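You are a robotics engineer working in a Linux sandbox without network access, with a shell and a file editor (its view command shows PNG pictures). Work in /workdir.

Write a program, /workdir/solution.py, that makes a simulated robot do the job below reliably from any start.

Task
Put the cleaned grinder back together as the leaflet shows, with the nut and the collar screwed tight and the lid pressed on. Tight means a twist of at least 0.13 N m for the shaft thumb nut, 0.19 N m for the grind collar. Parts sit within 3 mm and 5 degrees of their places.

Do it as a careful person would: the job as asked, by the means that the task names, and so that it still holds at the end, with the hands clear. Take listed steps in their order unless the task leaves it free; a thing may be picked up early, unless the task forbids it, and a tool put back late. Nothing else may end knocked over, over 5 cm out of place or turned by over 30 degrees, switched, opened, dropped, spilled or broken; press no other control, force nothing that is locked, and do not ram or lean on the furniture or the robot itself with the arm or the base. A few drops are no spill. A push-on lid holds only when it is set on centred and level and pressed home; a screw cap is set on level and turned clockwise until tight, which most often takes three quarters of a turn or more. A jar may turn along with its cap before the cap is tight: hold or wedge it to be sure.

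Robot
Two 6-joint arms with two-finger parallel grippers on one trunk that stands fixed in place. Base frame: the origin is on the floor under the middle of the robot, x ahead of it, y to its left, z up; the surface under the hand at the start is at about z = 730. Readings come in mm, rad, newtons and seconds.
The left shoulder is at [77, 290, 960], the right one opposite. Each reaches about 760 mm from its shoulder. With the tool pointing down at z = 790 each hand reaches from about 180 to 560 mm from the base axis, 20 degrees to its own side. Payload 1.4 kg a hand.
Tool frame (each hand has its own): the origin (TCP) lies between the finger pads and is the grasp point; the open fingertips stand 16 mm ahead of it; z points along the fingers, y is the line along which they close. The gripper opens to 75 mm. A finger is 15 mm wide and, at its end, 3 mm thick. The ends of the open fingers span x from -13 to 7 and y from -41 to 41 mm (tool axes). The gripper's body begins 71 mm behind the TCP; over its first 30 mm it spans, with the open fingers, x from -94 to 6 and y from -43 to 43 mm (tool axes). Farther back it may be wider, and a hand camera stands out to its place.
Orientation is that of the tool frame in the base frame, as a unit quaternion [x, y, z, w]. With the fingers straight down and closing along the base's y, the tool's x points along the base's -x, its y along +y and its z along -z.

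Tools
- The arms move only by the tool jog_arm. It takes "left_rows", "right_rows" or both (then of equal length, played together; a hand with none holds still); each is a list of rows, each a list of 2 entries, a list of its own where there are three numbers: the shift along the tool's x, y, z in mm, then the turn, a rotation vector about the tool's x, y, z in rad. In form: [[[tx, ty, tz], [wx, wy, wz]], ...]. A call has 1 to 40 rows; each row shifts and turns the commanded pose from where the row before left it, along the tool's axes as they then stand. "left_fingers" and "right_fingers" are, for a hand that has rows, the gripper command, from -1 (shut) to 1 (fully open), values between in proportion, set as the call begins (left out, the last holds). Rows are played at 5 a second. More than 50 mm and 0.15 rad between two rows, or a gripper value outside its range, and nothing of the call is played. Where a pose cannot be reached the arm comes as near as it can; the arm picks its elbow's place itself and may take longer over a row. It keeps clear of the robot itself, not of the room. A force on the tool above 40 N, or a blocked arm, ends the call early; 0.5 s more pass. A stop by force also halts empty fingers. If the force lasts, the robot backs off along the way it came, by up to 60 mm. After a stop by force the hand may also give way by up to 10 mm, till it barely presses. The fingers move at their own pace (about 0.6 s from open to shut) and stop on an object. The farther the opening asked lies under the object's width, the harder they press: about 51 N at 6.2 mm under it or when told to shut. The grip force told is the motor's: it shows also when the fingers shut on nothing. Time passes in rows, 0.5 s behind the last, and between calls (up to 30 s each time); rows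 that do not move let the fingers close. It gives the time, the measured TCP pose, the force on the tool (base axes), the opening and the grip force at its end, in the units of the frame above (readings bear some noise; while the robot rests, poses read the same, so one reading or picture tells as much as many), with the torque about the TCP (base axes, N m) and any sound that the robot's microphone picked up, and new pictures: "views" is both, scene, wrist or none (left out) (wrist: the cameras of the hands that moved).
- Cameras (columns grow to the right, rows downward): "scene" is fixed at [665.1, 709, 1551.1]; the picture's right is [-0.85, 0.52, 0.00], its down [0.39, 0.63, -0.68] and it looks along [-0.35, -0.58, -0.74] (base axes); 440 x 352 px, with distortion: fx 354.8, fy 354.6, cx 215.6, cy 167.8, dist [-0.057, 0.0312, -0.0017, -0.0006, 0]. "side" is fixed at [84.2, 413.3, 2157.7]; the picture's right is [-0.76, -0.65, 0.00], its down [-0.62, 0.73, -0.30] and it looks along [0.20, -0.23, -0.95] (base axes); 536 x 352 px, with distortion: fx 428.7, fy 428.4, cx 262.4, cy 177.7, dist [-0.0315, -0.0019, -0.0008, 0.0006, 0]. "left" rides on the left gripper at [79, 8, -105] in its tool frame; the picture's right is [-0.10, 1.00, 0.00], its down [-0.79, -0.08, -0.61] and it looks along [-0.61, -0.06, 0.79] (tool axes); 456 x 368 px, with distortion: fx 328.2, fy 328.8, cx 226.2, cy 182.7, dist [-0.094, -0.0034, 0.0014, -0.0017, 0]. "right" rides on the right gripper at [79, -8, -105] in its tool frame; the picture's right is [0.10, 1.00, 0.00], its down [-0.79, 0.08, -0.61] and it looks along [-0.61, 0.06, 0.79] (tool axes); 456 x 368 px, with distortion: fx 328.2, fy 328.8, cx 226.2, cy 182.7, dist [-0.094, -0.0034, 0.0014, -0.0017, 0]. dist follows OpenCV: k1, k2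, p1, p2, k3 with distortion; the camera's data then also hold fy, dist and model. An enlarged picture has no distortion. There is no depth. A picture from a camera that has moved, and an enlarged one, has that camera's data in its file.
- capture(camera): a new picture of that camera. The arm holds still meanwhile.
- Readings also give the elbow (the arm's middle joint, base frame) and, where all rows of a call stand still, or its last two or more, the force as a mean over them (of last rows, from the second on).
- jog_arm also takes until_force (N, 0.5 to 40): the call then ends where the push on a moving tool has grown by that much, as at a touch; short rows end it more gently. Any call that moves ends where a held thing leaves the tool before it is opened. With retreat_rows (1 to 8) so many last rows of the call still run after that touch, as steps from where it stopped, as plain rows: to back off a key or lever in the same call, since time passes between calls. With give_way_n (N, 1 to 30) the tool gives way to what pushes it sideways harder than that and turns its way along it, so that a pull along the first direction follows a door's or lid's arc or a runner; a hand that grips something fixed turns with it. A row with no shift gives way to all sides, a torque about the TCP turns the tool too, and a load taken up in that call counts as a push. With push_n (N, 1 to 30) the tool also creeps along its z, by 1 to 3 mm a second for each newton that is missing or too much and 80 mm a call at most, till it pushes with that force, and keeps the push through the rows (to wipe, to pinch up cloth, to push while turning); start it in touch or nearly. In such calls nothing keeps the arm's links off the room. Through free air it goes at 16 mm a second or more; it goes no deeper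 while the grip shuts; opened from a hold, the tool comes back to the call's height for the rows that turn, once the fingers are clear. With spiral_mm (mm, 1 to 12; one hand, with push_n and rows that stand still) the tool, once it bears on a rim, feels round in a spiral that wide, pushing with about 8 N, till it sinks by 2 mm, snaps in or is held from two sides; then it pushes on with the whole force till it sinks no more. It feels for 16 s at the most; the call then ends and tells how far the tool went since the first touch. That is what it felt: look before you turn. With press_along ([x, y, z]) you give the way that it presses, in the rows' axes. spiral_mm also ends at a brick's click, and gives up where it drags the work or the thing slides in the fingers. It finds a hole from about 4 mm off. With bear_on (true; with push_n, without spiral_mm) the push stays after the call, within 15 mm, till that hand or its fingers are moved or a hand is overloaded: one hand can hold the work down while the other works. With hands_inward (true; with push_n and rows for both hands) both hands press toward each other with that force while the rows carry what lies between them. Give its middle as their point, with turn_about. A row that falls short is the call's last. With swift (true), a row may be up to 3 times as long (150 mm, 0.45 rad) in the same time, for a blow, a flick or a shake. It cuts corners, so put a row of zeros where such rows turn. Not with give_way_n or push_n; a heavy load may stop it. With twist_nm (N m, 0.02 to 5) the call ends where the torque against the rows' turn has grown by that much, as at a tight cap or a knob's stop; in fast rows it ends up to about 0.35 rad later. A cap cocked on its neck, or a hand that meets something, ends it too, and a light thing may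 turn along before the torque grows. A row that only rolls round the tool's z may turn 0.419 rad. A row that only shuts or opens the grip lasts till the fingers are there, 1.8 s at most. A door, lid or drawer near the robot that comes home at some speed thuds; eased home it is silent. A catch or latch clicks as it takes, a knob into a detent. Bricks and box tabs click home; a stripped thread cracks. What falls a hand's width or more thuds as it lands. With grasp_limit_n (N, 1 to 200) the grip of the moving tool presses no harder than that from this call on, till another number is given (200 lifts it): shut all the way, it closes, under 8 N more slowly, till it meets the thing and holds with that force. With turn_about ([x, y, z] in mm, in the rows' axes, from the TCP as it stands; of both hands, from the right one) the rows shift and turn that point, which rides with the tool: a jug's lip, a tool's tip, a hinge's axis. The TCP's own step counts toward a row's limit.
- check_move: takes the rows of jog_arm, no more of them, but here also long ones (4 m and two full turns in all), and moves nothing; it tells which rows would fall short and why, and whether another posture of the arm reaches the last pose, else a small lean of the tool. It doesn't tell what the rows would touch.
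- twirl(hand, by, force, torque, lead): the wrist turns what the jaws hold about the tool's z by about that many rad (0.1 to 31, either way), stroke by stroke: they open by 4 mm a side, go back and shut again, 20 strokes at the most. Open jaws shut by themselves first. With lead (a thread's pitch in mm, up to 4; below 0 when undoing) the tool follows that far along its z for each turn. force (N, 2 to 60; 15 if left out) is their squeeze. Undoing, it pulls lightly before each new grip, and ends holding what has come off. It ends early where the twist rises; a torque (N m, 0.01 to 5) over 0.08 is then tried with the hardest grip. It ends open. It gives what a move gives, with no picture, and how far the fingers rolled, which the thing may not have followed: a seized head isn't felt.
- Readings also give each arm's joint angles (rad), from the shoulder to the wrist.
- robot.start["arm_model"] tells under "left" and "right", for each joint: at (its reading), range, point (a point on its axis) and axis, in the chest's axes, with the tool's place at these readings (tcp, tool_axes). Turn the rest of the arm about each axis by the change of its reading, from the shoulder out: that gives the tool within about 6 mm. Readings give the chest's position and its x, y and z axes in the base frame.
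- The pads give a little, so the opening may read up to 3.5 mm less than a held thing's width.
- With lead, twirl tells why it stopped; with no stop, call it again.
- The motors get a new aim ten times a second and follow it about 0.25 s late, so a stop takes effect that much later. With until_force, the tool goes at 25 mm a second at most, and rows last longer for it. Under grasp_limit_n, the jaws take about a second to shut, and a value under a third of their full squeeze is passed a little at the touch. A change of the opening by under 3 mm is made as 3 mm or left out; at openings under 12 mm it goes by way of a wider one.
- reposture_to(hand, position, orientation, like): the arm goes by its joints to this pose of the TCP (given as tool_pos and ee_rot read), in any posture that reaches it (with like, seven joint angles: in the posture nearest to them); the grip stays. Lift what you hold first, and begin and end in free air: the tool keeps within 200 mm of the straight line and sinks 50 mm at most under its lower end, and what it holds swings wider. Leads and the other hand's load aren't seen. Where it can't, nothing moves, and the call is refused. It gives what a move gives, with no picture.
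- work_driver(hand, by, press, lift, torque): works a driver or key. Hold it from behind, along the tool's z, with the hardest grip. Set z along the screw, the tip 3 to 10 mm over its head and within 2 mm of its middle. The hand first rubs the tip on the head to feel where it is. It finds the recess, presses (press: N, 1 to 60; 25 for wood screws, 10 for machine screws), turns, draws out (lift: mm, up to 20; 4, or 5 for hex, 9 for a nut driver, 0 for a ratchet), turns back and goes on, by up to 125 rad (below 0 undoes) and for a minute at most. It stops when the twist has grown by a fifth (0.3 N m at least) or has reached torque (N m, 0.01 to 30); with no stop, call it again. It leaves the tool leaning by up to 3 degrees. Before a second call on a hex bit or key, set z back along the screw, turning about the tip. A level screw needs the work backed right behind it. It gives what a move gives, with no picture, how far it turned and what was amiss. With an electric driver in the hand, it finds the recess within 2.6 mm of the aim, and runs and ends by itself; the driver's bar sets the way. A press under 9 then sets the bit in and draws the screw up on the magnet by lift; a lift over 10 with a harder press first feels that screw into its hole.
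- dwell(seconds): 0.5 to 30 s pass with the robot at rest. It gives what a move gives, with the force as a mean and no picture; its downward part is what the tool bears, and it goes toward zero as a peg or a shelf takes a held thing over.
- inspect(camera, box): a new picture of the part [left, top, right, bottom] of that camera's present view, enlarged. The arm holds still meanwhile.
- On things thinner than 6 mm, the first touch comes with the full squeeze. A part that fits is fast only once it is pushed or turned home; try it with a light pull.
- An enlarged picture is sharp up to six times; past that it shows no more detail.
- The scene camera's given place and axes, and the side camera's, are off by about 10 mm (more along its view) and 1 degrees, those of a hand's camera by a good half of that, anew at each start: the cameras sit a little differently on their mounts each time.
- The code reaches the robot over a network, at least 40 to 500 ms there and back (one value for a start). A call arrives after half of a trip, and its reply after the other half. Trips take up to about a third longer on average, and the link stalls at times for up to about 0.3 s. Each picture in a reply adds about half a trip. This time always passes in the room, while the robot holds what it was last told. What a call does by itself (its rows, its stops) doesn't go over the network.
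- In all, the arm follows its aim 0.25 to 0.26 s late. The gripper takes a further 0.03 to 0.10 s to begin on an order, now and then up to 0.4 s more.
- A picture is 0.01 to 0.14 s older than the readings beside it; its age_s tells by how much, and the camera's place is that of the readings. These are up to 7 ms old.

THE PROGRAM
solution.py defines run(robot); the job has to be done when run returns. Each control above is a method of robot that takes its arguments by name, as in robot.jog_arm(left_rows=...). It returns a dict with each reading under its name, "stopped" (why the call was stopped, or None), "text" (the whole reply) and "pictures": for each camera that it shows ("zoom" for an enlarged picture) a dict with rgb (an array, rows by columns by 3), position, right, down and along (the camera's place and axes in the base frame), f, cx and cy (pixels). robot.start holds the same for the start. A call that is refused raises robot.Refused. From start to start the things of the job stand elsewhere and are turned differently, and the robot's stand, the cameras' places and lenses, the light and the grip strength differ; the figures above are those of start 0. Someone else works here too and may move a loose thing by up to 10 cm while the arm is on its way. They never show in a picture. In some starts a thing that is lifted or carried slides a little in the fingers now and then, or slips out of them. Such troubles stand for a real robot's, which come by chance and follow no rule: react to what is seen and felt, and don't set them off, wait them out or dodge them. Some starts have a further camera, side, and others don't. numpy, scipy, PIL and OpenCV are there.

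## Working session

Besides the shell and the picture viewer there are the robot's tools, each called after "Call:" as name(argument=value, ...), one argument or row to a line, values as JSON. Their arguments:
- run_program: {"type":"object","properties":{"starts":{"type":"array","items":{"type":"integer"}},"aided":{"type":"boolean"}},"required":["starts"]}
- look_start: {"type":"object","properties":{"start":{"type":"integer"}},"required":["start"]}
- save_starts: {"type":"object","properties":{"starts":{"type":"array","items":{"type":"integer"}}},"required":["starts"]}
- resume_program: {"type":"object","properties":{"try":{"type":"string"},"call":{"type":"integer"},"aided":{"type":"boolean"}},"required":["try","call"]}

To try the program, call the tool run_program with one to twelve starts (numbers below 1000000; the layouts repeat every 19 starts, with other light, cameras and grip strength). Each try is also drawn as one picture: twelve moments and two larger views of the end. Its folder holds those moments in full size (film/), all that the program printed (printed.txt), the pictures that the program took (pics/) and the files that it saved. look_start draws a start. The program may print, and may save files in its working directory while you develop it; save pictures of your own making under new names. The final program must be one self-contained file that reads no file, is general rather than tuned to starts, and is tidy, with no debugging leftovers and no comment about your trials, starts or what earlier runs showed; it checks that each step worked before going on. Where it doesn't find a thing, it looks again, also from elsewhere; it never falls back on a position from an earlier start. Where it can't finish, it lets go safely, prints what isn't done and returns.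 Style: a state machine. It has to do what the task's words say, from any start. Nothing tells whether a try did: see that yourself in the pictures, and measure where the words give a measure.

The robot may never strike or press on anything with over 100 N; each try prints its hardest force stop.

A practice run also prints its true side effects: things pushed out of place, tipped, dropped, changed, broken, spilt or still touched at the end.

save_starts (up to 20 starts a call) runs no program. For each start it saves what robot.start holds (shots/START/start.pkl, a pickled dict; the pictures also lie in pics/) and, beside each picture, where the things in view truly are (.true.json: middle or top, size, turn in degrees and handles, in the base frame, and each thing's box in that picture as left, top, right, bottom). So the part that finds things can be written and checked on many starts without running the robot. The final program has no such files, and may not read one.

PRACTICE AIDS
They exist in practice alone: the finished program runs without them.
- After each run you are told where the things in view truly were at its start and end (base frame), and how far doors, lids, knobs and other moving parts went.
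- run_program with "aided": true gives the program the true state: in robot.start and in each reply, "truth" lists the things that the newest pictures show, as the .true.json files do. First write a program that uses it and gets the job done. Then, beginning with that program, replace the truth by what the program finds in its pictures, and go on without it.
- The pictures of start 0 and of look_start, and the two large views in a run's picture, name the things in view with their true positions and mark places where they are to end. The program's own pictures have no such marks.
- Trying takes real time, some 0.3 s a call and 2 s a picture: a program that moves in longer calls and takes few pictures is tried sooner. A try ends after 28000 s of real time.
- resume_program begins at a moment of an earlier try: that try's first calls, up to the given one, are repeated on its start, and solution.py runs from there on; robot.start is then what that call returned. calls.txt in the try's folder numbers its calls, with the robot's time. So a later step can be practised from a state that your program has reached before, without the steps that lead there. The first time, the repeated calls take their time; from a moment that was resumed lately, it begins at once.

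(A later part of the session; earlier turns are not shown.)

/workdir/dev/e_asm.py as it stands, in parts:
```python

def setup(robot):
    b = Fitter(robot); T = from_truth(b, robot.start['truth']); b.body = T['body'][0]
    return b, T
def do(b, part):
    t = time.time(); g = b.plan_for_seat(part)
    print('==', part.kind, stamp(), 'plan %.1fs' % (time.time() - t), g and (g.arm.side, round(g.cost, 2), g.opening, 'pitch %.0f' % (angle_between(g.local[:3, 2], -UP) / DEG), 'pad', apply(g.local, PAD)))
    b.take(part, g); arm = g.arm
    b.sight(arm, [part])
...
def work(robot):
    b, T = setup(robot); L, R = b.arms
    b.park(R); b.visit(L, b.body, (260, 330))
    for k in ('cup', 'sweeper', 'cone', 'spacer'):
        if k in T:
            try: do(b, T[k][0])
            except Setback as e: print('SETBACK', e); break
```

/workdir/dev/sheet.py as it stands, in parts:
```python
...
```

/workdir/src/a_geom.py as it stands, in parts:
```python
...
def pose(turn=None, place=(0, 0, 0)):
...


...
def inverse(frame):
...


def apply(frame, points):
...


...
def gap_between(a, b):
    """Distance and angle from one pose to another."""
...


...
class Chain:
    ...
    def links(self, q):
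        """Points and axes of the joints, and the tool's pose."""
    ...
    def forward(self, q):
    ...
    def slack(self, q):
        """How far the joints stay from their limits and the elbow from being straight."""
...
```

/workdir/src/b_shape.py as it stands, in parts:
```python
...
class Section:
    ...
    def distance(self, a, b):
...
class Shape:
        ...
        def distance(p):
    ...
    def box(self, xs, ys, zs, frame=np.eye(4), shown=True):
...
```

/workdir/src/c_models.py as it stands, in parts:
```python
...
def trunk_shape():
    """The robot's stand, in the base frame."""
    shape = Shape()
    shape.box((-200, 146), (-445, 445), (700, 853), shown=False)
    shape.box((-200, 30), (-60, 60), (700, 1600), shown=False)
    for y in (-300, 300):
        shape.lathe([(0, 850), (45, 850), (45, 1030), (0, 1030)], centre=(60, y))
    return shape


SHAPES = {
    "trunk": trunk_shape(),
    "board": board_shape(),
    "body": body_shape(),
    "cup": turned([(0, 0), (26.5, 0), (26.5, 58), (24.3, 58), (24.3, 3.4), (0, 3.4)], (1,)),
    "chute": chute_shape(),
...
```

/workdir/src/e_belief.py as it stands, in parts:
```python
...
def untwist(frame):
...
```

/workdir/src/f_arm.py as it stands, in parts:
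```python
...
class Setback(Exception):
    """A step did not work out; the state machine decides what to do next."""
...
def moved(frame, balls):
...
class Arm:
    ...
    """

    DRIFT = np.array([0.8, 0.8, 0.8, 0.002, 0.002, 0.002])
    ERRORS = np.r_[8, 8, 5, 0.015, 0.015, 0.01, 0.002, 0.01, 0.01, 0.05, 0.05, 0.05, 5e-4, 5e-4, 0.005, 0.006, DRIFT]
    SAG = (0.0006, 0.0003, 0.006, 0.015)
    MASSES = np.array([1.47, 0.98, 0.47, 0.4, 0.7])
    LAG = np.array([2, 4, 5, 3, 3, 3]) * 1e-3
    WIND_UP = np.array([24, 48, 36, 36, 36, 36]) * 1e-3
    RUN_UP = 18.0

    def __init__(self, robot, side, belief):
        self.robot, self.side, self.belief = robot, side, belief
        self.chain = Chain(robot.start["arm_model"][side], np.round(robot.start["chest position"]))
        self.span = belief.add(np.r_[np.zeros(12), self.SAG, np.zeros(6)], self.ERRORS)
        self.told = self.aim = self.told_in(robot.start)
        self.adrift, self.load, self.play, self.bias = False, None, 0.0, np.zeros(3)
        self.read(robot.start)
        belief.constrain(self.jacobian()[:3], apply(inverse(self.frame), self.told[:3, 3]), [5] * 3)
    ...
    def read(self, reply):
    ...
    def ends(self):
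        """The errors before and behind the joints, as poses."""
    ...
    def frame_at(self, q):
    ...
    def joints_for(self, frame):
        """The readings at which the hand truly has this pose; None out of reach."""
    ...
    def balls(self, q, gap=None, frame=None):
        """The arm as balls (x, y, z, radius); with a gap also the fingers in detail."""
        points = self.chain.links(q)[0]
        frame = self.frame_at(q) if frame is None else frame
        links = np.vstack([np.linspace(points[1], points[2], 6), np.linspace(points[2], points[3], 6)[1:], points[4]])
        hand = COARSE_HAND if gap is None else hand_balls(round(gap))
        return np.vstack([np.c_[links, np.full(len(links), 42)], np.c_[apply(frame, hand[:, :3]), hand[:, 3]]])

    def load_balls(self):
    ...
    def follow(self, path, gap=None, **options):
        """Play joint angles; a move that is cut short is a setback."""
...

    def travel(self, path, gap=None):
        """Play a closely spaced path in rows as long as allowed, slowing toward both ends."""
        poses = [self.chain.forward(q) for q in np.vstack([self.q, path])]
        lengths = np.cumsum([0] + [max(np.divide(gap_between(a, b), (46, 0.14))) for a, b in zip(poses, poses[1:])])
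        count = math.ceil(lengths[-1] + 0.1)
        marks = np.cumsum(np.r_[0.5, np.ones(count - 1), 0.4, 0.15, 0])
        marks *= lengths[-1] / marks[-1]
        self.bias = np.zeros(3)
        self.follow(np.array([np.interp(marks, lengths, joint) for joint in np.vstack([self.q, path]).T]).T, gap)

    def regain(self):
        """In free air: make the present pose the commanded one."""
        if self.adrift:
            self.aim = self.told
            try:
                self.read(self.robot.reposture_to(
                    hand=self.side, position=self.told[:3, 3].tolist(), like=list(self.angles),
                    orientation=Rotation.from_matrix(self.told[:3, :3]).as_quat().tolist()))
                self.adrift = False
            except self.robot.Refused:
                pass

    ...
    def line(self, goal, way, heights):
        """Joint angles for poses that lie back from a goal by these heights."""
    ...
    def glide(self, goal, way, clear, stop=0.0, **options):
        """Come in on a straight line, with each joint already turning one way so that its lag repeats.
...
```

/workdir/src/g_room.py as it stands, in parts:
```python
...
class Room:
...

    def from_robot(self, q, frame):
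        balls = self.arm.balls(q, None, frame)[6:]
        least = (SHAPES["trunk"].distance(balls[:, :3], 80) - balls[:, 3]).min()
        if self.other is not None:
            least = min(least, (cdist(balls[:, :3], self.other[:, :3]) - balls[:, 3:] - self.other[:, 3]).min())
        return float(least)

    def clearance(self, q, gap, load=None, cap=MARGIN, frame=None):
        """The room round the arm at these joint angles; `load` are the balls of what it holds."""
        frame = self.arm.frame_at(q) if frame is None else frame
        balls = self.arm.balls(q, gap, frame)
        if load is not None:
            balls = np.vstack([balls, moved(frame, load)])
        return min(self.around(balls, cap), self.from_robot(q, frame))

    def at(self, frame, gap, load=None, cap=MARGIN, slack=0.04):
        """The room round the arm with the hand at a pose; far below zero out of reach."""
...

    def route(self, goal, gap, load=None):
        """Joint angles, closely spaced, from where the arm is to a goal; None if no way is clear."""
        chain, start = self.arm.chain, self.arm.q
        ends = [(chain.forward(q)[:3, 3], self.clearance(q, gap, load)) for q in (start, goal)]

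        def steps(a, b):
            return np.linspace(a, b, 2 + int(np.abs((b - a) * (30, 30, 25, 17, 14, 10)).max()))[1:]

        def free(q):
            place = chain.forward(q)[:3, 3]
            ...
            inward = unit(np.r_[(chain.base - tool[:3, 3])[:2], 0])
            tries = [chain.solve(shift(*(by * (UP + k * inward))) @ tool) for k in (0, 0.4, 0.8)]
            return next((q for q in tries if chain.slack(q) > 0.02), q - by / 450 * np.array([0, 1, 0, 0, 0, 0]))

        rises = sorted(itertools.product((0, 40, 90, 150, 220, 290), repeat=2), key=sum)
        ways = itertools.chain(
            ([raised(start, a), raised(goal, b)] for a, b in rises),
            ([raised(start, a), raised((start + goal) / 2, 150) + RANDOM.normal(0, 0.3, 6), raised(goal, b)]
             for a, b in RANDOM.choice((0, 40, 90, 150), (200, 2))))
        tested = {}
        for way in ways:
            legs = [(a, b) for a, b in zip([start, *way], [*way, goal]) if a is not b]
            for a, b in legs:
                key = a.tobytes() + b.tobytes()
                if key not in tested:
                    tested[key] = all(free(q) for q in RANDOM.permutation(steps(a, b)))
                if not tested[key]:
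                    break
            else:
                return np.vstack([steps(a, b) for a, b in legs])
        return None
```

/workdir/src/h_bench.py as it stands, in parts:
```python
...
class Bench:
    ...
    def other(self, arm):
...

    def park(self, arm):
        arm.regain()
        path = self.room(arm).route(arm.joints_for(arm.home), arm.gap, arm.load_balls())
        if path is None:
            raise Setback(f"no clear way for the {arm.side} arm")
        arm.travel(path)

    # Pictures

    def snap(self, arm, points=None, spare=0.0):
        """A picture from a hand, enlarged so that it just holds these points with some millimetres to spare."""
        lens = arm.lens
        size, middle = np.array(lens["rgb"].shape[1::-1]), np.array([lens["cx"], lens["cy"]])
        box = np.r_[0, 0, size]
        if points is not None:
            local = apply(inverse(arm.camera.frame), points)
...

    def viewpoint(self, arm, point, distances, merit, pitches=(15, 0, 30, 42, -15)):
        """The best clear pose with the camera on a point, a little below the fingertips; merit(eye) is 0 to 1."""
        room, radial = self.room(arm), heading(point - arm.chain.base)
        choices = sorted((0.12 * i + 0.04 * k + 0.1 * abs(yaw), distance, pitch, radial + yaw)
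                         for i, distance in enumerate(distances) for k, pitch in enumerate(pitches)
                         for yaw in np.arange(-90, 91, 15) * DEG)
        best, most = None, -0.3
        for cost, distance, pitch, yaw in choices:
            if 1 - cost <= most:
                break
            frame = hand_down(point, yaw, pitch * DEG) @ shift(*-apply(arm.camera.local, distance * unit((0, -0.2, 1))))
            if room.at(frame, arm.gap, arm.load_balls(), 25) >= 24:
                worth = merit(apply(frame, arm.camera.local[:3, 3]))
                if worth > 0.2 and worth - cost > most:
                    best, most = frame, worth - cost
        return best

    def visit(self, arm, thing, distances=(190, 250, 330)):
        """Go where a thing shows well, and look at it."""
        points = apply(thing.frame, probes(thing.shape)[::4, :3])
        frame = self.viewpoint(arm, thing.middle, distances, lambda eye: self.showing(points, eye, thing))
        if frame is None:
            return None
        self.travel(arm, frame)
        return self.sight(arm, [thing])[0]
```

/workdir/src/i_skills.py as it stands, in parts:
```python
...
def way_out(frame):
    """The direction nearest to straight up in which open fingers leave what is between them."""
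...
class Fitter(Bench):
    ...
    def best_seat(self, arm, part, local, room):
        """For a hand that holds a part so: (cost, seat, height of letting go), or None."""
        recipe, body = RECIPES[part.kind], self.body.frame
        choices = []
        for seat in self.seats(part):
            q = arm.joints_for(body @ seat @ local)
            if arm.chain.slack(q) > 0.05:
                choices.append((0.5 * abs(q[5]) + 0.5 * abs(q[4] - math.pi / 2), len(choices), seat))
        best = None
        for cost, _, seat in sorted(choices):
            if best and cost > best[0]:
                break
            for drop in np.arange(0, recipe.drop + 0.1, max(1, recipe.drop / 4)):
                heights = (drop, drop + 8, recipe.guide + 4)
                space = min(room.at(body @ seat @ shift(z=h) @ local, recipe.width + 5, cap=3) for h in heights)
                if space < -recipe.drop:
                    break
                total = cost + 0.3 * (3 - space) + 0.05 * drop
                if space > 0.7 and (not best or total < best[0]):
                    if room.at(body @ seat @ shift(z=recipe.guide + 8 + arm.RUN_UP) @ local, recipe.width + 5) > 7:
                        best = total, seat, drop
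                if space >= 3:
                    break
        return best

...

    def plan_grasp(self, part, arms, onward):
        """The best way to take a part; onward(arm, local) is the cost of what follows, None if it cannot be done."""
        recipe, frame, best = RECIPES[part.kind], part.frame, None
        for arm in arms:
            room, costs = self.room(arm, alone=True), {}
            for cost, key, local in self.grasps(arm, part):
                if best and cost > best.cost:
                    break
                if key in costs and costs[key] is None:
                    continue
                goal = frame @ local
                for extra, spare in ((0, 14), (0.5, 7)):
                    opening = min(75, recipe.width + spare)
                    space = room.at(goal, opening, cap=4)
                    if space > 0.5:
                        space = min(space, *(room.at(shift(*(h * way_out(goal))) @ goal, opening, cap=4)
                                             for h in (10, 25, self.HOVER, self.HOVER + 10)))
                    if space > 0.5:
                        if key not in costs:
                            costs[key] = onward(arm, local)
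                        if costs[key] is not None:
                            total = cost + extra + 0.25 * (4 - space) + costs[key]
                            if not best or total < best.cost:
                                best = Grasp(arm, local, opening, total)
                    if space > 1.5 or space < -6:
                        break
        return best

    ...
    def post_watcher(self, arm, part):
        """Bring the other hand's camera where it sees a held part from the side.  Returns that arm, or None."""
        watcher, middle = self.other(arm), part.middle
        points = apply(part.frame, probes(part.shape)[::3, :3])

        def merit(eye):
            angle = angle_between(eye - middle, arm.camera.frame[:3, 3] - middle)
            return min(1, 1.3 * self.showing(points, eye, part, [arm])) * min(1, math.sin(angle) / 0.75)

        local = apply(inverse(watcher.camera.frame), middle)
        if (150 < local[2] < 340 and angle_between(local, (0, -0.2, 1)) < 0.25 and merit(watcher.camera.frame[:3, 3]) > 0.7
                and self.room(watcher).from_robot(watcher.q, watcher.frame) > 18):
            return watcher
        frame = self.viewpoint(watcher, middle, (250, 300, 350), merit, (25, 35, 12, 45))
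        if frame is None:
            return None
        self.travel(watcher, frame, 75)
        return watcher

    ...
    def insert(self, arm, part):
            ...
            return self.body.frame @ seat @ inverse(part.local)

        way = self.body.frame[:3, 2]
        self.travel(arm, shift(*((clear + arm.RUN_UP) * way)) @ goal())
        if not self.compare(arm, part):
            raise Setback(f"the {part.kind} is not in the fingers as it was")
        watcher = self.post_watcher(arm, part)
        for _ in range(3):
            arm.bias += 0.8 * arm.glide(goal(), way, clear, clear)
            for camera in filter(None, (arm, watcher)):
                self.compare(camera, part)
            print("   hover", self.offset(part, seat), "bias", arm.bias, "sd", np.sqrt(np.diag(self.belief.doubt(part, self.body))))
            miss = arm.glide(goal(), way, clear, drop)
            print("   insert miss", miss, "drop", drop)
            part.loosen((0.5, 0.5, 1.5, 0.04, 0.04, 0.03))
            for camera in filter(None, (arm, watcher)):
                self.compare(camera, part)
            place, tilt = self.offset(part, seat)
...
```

```bash
cd /workdir; python3 - <<'E'
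p='/workdir/src/c_models.py'; s=open(p).read()
i=s.index("COARSE_HAND"); j=s.index("PAD = ")
s=s[:i]+'''# The hand as the robot's own check for collisions sees it.
COARSE_HAND = np.array([(x, side * y, z, r) for side in (1, -1) for x, y, z, r in (
    (-9, 39, 9, 19), (5, 56, -40, 12), (-20, 63, -70, 14), (-74, 52, -58, 19), (-35, 55, -31, 13),
    (-35, 5, -140, 37), (32, 5, -140, 17), (71, 13, -107, 17), (90, 16, -112, 13))], float)
'''+s[j:]
s=s.replace("shape.box((-200, 146), (-445, 445), (700, 853), shown=False)","shape.box((-200, 156), (-425, 425), (700, 850), shown=False)")
s=s.replace("(0, 850), (45, 850), (45, 1030), (0, 1030)","(0, 850), (51, 850), (51, 1015), (0, 1015)")
open(p,'w').write(s)

p='/workdir/src/f_arm.py'; s=open(p).read()
s=s.replace('''        """The arm as balls (x, y, z, radius); with a gap also the fingers in detail."""
        points = self.chain.links(q)[0]
        frame = self.frame_at(q) if frame is None else frame
''','''        """The arm as balls (x, y, z, radius): coarse and as read, or, given a gap, with the true hand in detail."""
        points, _, tool = self.chain.links(q)
        frame = tool if gap is None else frame
''')
s=s.replace("np.c_[links, np.full(len(links), 42)], np.c_[apply(frame, hand[:, :3]), hand[:, 3]]","np.c_[links, self.GIRTH], moved(frame, hand)")
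s=s.replace("    RUN_UP = 18.0\n","    GIRTH = [45] * 10 + [55, 48]\n    RUN_UP = 18.0\n")
i=s.index("    def travel("); j=s.index("    def regain(")
s=s[:i]+'''    def paced(self, path):
        """A closely spaced path thinned to rows as long as allowed, slowing toward both ends."""
        path = np.vstack([self.q, path])
        poses = [self.chain.forward(q) for q in path]
        lengths = np.cumsum([0] + [max(np.divide(gap_between(a, b), (46, 0.14))) for a, b in zip(poses, poses[1:])])
        marks = np.cumsum(np.r_[0.5, np.ones(math.ceil(lengths[-1] + 0.1) - 1), 0.4, 0.15, 0])
        return np.array([np.interp(marks * lengths[-1] / marks[-1], lengths, joint) for joint in path.T]).T

    def objection(self, path):
        """Why the robot would not go through these joint angles; empty if it would."""
        poses = [self.aim] + [self.chain.forward(q) for q in path[::math.ceil(len(path) / 40)]]
        steps = [untwist(inverse(a) @ b) for a, b in zip(poses, poses[1:])]
        try:
            reply = self.robot.check_move(**{f"{self.side}_rows": [[s[:3].tolist(), s[3:].tolist()] for s in steps]})
        except self.robot.Refused:
            return ""
        return reply.get(f"{self.side} hand would fall short") or ""

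'''+s[j:]
open(p,'w').write(s)

p='/workdir/src/g_room.py'; s=open(p).read()
i=s.index("    def from_robot"); j=s.index("    def clearance")
s=s[:i]+'''    def from_robot(self, q):
        """The least distance from the robot's stand and from the other arm."""
        balls = self.arm.balls(q)[6:]
        least = (SHAPES["trunk"].distance(balls[:, :3], 120) - balls[:, 3]).min() + 6
        if self.other is not None:
            least = min(least, (cdist(balls[:, :3], self.other[:, :3]) - balls[:, 3:] - self.other[:, 3]).min())
        return float(least)

'''+s[j:]
s=s.replace("self.from_robot(q, frame))","self.from_robot(q))")
s=s.replace('''    def route(self, goal, gap, load=None):
        """Joint angles, closely spaced, from where the arm is to a goal; None if no way is clear."""''','''    def routes(self, goal, gap, load=None):
        """Clear ways from where the arm is to a goal, as closely spaced joint angles; the plainest first."""''')
s=s.replace('''                return np.vstack([steps(a, b) for a, b in legs])
        return None''','''                yield np.vstack([steps(a, b) for a, b in legs])''')
s=s.replace("(200, 2)","(80, 2)")
open(p,'w').write(s)

p='/workdir/src/h_bench.py'; s=open(p).read()
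i=s.index("    def travel("); j=s.index("    # Pictures")
s=s[:i]+'''    def go(self, arm, frame, gap=None):
        """Bring the hand to a pose through free air.  Tells whether there was a way."""
        arm.regain()
        goal, room = arm.joints_for(frame), self.room(arm)
        if arm.chain.slack(goal) < 0:
            raise Setback(f"the {arm.side} arm cannot reach there")
        for path in itertools.islice(room.routes(goal, max(gap or 0, arm.gap), arm.load_balls()), 0, 24, 3):
            path = arm.paced(path)
            if min(room.from_robot(q) for q in path) > 32 or not arm.objection(path):
                arm.bias = np.zeros(3)
                arm.follow(path, gap)
                return True
        return False

    def park(self, arm):
        return gap_between(arm.frame, arm.home)[0] > 30 and self.go(arm, arm.home)

    def travel(self, arm, frame, gap=None):
        """Bring the hand to a pose; the other arm makes way if it has to."""
        goal = arm.joints_for(frame)
        if goal is not None and self.room(arm).from_robot(goal) < min(30, self.room(arm, alone=True).from_robot(goal)):
            self.park(self.other(arm))
        if not (self.go(arm, frame, gap) or self.park(self.other(arm)) and self.go(arm, frame, gap)):
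            raise Setback(f"no clear way for the {arm.side} arm")

'''+s[j:]
s=s.replace("            if room.at(frame, arm.gap, arm.load_balls(), 25) >= 24:","            if room.at(frame, arm.gap, arm.load_balls(), 25) >= 24 and room.from_robot(arm.joints_for(frame)) > apart:")
s=s.replace("merit, pitches=(15, 0, 30, 42, -15)):","merit, pitches=(15, 0, 30, 42, -15), apart=24):")
open(p,'w').write(s)

p='/workdir/src/i_skills.py'; s=open(p).read()
s=s.replace("from_robot(watcher.q, watcher.frame) > 18","from_robot(watcher.q) > 30").replace("(25, 35, 12, 45))","(25, 35, 12, 45), 45)")
s=s.replace('''        if frame is None:
            return None
        self.travel(watcher, frame, 75)
        return watcher''','''        return watcher if frame is not None and self.go(watcher, frame, 75) else None''')
s=s.replace('''                            if not best or total < best.cost:
                                best = Grasp''','''                            if (not best or total < best.cost) and self.permitted(room, goal):
                                best = Grasp''')
s=s.replace('''    def plan_grasp(''','''    def permitted(self, room, goal):
        """Near its stand the robot itself is asked whether the hand may come down to a pose."""
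        path = room.arm.line(goal, way_out(goal), (self.HOVER, 20, -2))
        return min(map(room.from_robot, path)) > 22 or "robot's body" not in room.arm.objection(path)

    def plan_grasp(''')
# faster planning: stop once good enough
s=s.replace('''                if best and cost > best.cost:
                    break
                if key in costs''','''                if best and cost > best.cost - 0.5:
                    break
                if key in costs''')
s=s.replace('''            if best and cost > best[0]:
                break''','''            if best and cost > best[0] - 0.3:
                break''')
s=s.replace("            arm.bias += 0.8 * arm.glide(goal(), way, clear, clear)\n","            miss = arm.glide(goal(), way, clear, clear)\n            arm.bias += 0.8 * miss\n")
open(p,'w').write(s)
p='/workdir/dev/e_asm.py'; s=open(p).read()
s=s.replace("for k in ('cup', 'sweeper', 'cone', 'spacer'):","for k in ('sweeper', 'cone', 'spacer'):")
open(p,'w').write(s)
E
dev/build.sh dbg e_common e_asm
```

```text
1644 solution.py
```

Call:
run_program(
  starts=[7,11],
  aided=true,
)

```text
start 7: the program ran to its end; ended at 56 s after 35 calls; force stops 0; side effects: none; picture: runs/019_start7/film.png
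truly, at the start (base frame, mm): blue grinder body middle [313.0, -20.0, 827.0], turned -91.0 degrees; catch cup middle [318.0, 86.0, 769.0], turned -47.0 degrees; grinder chute middle [207.0, 203.0, 757.0], turned 138.0 degrees; brass sweeper middle [211.0, 424.0, 736.0], turned 117.0 degrees; cone burr middle [363.0, 276.0, 748.0], turned -31.0 degrees; white spacer middle [325.0, 355.0, 750.0], turned -91.0 degrees; carrier spring middle [417.0, 77.0, 747.0], turned -23.0 degrees; carrier spring middle [279.0, 237.0, 747.0], turned 149.0 degrees; carrier spring middle [391.0, 110.0, 747.0], turned 26.0 degrees; red burr carrier middle [349.0, 179.0, 752.0], turned -88.0 degrees; ring burr middle [348.0, 426.0, 741.0], turned -57.0 degrees; orange bean guard middle [182.0, -314.0, 755.0], turned -90.0 degrees; blue hopper middle [266.0, -391.0, 758.0], turned 19.0 degrees; rubber bellows middle [420.0, -240.0, 759.0], turned -74.0 degrees; shaft thumb nut middle [422.0, 291.0, 746.0], turned -173.0 degrees; grind collar middle [280.0, -165.0, 762.0], turned 176.0 degrees
truly, at the end (base frame, mm): blue grinder body middle [313.0, -20.0, 827.0], turned -91.0 degrees; catch cup middle [318.0, 86.0, 769.0], turned -47.0 degrees; grinder chute middle [207.0, 203.0, 757.0], turned 138.0 degrees; brass sweeper middle [351.0, -21.0, 876.0], turned 103.0 degrees; cone burr middle [363.0, 276.0, 748.0], turned -31.0 degrees; white spacer middle [325.0, 355.0, 750.0], turned -91.0 degrees; carrier spring middle [417.0, 77.0, 747.0], turned -23.0 degrees; carrier spring middle [279.0, 237.0, 747.0], turned 149.0 degrees; carrier spring middle [391.0, 110.0, 747.0], turned 26.0 degrees; red burr carrier middle [349.0, 179.0, 752.0], turned -88.0 degrees; ring burr middle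 [348.0, 426.0, 741.0], turned -57.0 degrees; orange bean guard middle [182.0, -314.0, 755.0], turned -90.0 degrees; blue hopper middle [266.0, -391.0, 758.0], turned 19.0 degrees; rubber bellows middle [420.0, -240.0, 759.0], turned -74.0 degrees; shaft thumb nut middle [422.0, 291.0, 746.0], turned -173.0 degrees; grind collar middle [280.0, -165.0, 762.0], turned 176.0 degrees
   pic1 l fingers 0.92/197 moved(cam) [-4.8  1.5  1.4] 
   pic2 r fingers 0.92/200 moved(cam) [2.3 1.6 5.6] 
   pic3 l body 0.73/1802 moved(cam) [-2.5 -2.7  4.4] err [ 1.4 -1.4 -0. ] tilt 0.0/0
== sweeper [c5 t7 r18] plan 9.0s ('left', np.float64(1.13), 31.2, 'pitch 15', 'pad', array([ 0. ,  0. , 10.2]))
   pic4 l sweeper 0.75/451 moved(cam) [ 1.6 -0.8 -4.4] err [-0.4  0.1  0. ] tilt 0.0/0
   pic5 l sweeper 0.71/432 moved(cam) [-0.2  0.1  0.5] err [-0.3 -0.2  0. ] tilt 0.0/0
   take miss [-0.85  0.29 -0.03]
   gap 16.8
   pic6 l sweeper 0.73/333 moved(cam) [ 0.1 -1.2 -0.1] err [ 0.9 -0.9  0.2] tilt 0.3/0
   pic7 l body 0.74/892 moved(cam) [ 0.9 -0.7 -1.3] err [ 1.1  0.6 -0. ] tilt 0.0/0
   pic7 l sweeper 0.78/332 moved(cam) [-0.   0.   0.1] err [0.  2.1 2.3] tilt 0.5/0
   pic8 l body 0.70/718 moved(cam) [ 0.1  0.2 -0.2] err [ 1.   0.8 -0. ] tilt 0.0/0
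   pic8 l sweeper 0.78/332 moved(cam) [ 0. -0.  0.] err [0.1 3.  2.4] tilt 0.3/0
   pic9 r body 0.81/962 moved(cam) [0.8 8.3 4.8] err [ 0.6  1.5 -0. ] tilt 0.0/0
   pic9 r sweeper 0.74/348 moved(cam) [-2.2 -2.6 -0.2] err [0.7 2.  0. ] tilt 0.4/0
   hover (array([-1.88, -1.2 , 44.79]), 0.006238145384306089) bias [-0.36 -0.82  1.14] sd [0.15 0.14 0.18 0.   0.   0.  ]
   insert miss [ 1.36 -0.28 -4.52] drop 0.0
   pic10 l body 0.68/629 moved(cam) [-0.7 -0.2  0.6] err [ 0.4  1.5 -0.1] tilt 0.0/0
   pic10 l sweeper 0.74/275 moved(cam) [ 0.1  0.  -0.9] err [0.1 2.4 1.2] tilt 1.0/1
   pic11 r body 0.68/523 moved(cam) [ 0.1  0.3 -0.5] err [ 0.2  1.7 -0.1] tilt 0.0/0
   pic11 r sweeper 0.64/244 moved(cam) [-1.4 -1.4 -0.7] err [ 0.4  1.2 -0.4] tilt 0.8/1
   down [-0.35  0.24  4.37] 0.014152269718011229
   pic12 l body 0.69/744 moved(cam) [ 0.5 -0.7  0.5] err [-0.2  1.7 -0.1] tilt 0.0/0
   pic12 l sweeper 0.73/419 moved(cam) [-0.2  1.8 -3.6] err [-0.7  2.9  2.6] tilt 0.5/0
   pic13 r body 0.71/625 moved(cam) [0. 0. 0.] err [-0.1  1.8 -0.1] tilt 0.0/0
   pic13 r sweeper 0.67/290 moved(cam) [-1.6 -3.1 -0.2] err [ 0.3  1.5 -0.4] tilt 0.2/0
   seated (array([-0.34,  0.27,  0.35]), 0.003975732298881489)
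== cone [c33 t51 r67] plan 0.4s ('left', np.float64(0.19), 40, 'pitch 15', 'pad', array([0., 0., 8.]))
   pic14 l cone FAIL moved(cam) [0. 0. 0.] err [0. 0. 0.] tilt 0.0/0
SETBACK the cone is not where it was
[c35 t55 r70]

start 11: the program ran to its end; ended at 33 s after 21 calls; force stops 0; side effects: gr sweeper is still touched; picture: runs/019_start11/film.png
truly, at the start (base frame, mm): blue grinder body middle [377.0, -5.0, 827.0], turned -90.0 degrees; catch cup middle [352.0, 194.0, 769.0], turned -95.0 degrees; grinder chute middle [494.0, -8.0, 757.0], turned 177.0 degrees; brass sweeper middle [221.0, 369.0, 741.0], turned 139.0 degrees; cone burr middle [314.0, 322.0, 748.0], turned -79.0 degrees; white spacer middle [380.0, 370.0, 750.0], turned -90.0 degrees; carrier spring middle [339.0, 262.0, 747.0], turned -48.0 degrees; carrier spring middle [455.0, 119.0, 747.0], turned 48.0 degrees; carrier spring middle [389.0, 141.0, 747.0], turned -172.0 degrees; red burr carrier middle [482.0, 179.0, 752.0], turned -169.0 degrees; ring burr middle [492.0, 410.0, 751.0], turned -111.0 degrees; orange bean guard middle [227.0, -267.0, 751.0], turned 127.0 degrees; blue hopper middle [357.0, -307.0, 758.0], turned -165.0 degrees; rubber bellows middle [435.0, -216.0, 759.0], turned 87.0 degrees; shaft thumb nut middle [222.0, 292.0, 736.0], turned -46.0 degrees; grind collar middle [328.0, -134.0, 762.0], turned -72.0 degrees
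truly, at the end (base frame, mm): blue grinder body middle [377.0, -5.0, 827.0], turned -90.0 degrees; catch cup middle [352.0, 194.0, 769.0], turned -95.0 degrees; grinder chute middle [494.0, -8.0, 757.0], turned 177.0 degrees; brass sweeper middle [415.0, -5.0, 938.0], turned -163.0 degrees; cone burr middle [314.0, 322.0, 748.0], turned -79.0 degrees; white spacer middle [380.0, 370.0, 750.0], turned -90.0 degrees; carrier spring middle [339.0, 262.0, 747.0], turned -48.0 degrees; carrier spring middle [455.0, 119.0, 747.0], turned 48.0 degrees; carrier spring middle [389.0, 141.0, 747.0], turned -172.0 degrees; red burr carrier middle [482.0, 179.0, 752.0], turned -169.0 degrees; ring burr middle [492.0, 410.0, 751.0], turned -111.0 degrees; orange bean guard middle [227.0, -267.0, 751.0], turned 127.0 degrees; blue hopper middle [357.0, -307.0, 758.0], turned -165.0 degrees; rubber bellows middle [435.0, -216.0, 759.0], turned 87.0 degrees; shaft thumb nut middle [222.0, 292.0, 736.0], turned -46.0 degrees; grind collar middle [328.0, -134.0, 762.0], turned -72.0 degrees
   pic1 l fingers 0.91/189 moved(cam) [ 1.9 -3.7  0.3] 
   pic2 r fingers 0.89/189 moved(cam) [-0.8 -0.9 -3.7] 
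   pic3 l body 0.79/1941 moved(cam) [0.2 8.9 2. ] err [-0.7 -4.7 -0. ] tilt 0.0/0
== sweeper [c7 t6 r17] plan 11.0s ('left', np.float64(1.93), 31.2, 'pitch 5', 'pad', array([ 0. ,  0. , 10.2]))
   pic4 l sweeper 0.86/486 moved(cam) [ 4.2 -3.  -6.8] err [-3.2  0.6  2.4] tilt 14.8/15
   pic5 l sweeper FAIL moved(cam) [0. 0. 0.] err [-3.2  0.6  2.4] tilt 14.8/15
   take miss [ 0.62  0.79 -0.51]
   gap 15.5
   pic6 l sweeper FAIL moved(cam) [0. 0. 0.] err [1.6 1.9 4.6] tilt 14.8/11
   pic7 l body 0.83/875 moved(cam) [ 0.6 -1.7  2.4] err [-0.3 -4.4 -0. ] tilt 0.0/0
   pic7 l sweeper FAIL moved(cam) [0. 0. 0.] err [ 2.5 -0.6  5. ] tilt 0.4/4
SETBACK the sweeper is not in the fingers as it was
[c21 t33 r38]
```

```bash
cd /workdir; python3 dev/sheet.py 019_start7 4,6,9,12,13,14 3 0.7; cp tmp/a.png tmp/b.png; python3 dev/sheet.py 019_start11 4,5,6 3 0.7; python3 -c "
import cv2,numpy as np
cv2.imwrite('/workdir/tmp/a.png',np.vstack([cv2.imread('/workdir/tmp/b.png'),cv2.imread('/workdir/tmp/a.png')]))"
```

```text
(no output)
```

View /workdir/tmp/a.png

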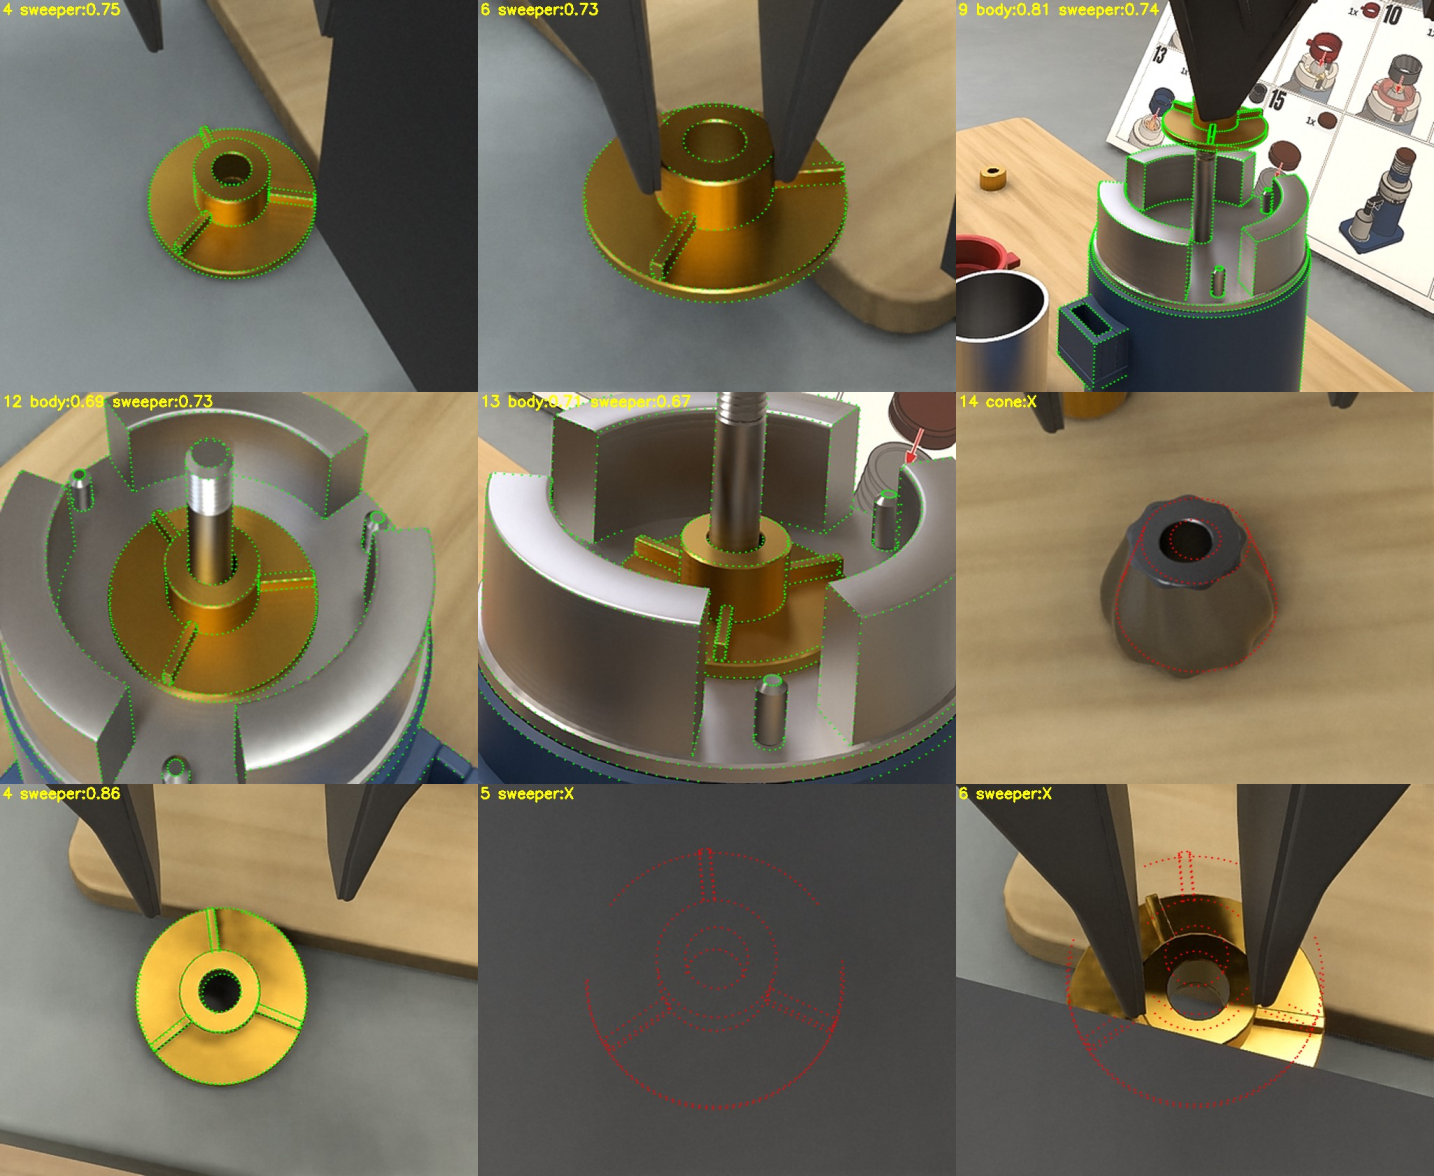

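```bash
cd /workdir; ls; ls dev src runs; wc -l src/*.py dev/*.py; cat dev/build.sh
```

```text
__pycache__
dev
pics
runs
shots
solution.py
src
start0
tmp
truth_all.txt
dev:
base0.py
build.sh
dbg.py
e_asm.py
e_body.py
e_common.py
e_fric.py
e_glide.py
e_self.py
kin0.py
load.py
m_body.py
m_body2.py
m_body3.py
m_body4.py
m_cal.py
m_cal2.py
m_cal3.py
m_cal4.py
m_chute.py
m_fing.py
m_fing2.py
m_fing3.py
m_fing4.py
m_parts.py
m_self.py
m_self2.py
meas.py
mont.py
plotlay.py
sheet.py
showlog.py
t.py
truth.py
wrap0.py
x0.py

runs:
002_start2
003_start0
004_start0
005_start11
006_start11
007_start7
008_start7
009_start4
010_start11
010_start18
011_start7
012_start11
013_start11
014_start11
015_start11
015_start6
016_start11
016_start7
017_start11
018_start11
019_start11
019_start7

src:
a_geom.py
b_shape.py
c_models.py
d_vision.py
e_belief.py
f_arm.py
g_room.py
h_bench.py
i_skills.py
   172 src/a_geom.py
   170 src/b_shape.py
   159 src/c_models.py
   204 src/d_vision.py
   117 src/e_belief.py
   223 src/f_arm.py
    85 src/g_room.py
   156 src/h_bench.py
   254 src/i_skills.py
    46 dev/base0.py
    66 dev/dbg.py
    20 dev/e_asm.py
    37 dev/e_body.py
    18 dev/e_common.py
    21 dev/e_fric.py
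    36 dev/e_glide.py
    40 dev/e_self.py
    19 dev/kin0.py
     4 dev/load.py
    41 dev/m_body.py
    19 dev/m_body2.py
    18 dev/m_body3.py
     9 dev/m_body4.py
    15 dev/m_cal.py
    34 dev/m_cal2.py
    18 dev/m_cal3.py
    41 dev/m_cal4.py
    19 dev/m_chute.py
    44 dev/m_fing.py
    15 dev/m_fing2.py
    42 dev/m_fing3.py
    12 dev/m_fing4.py
    46 dev/m_parts.py
    23 dev/m_self.py
    39 dev/m_self2.py
   104 dev/meas.py
    17 dev/mont.py
    25 dev/plotlay.py
    10 dev/sheet.py
    10 dev/showlog.py
     9 dev/t.py
     9 dev/truth.py
     4 dev/wrap0.py
    44 dev/x0.py
  2514 total
#!/bin/bash
# usage: build.sh [dev files...]  -> solution.py
cd /workdir; cat src/*.py > solution.py
for f in "$@"; do cat dev/$f.py >> solution.py; done
python3 -m py_compile solution.py && wc -l solution.py
```

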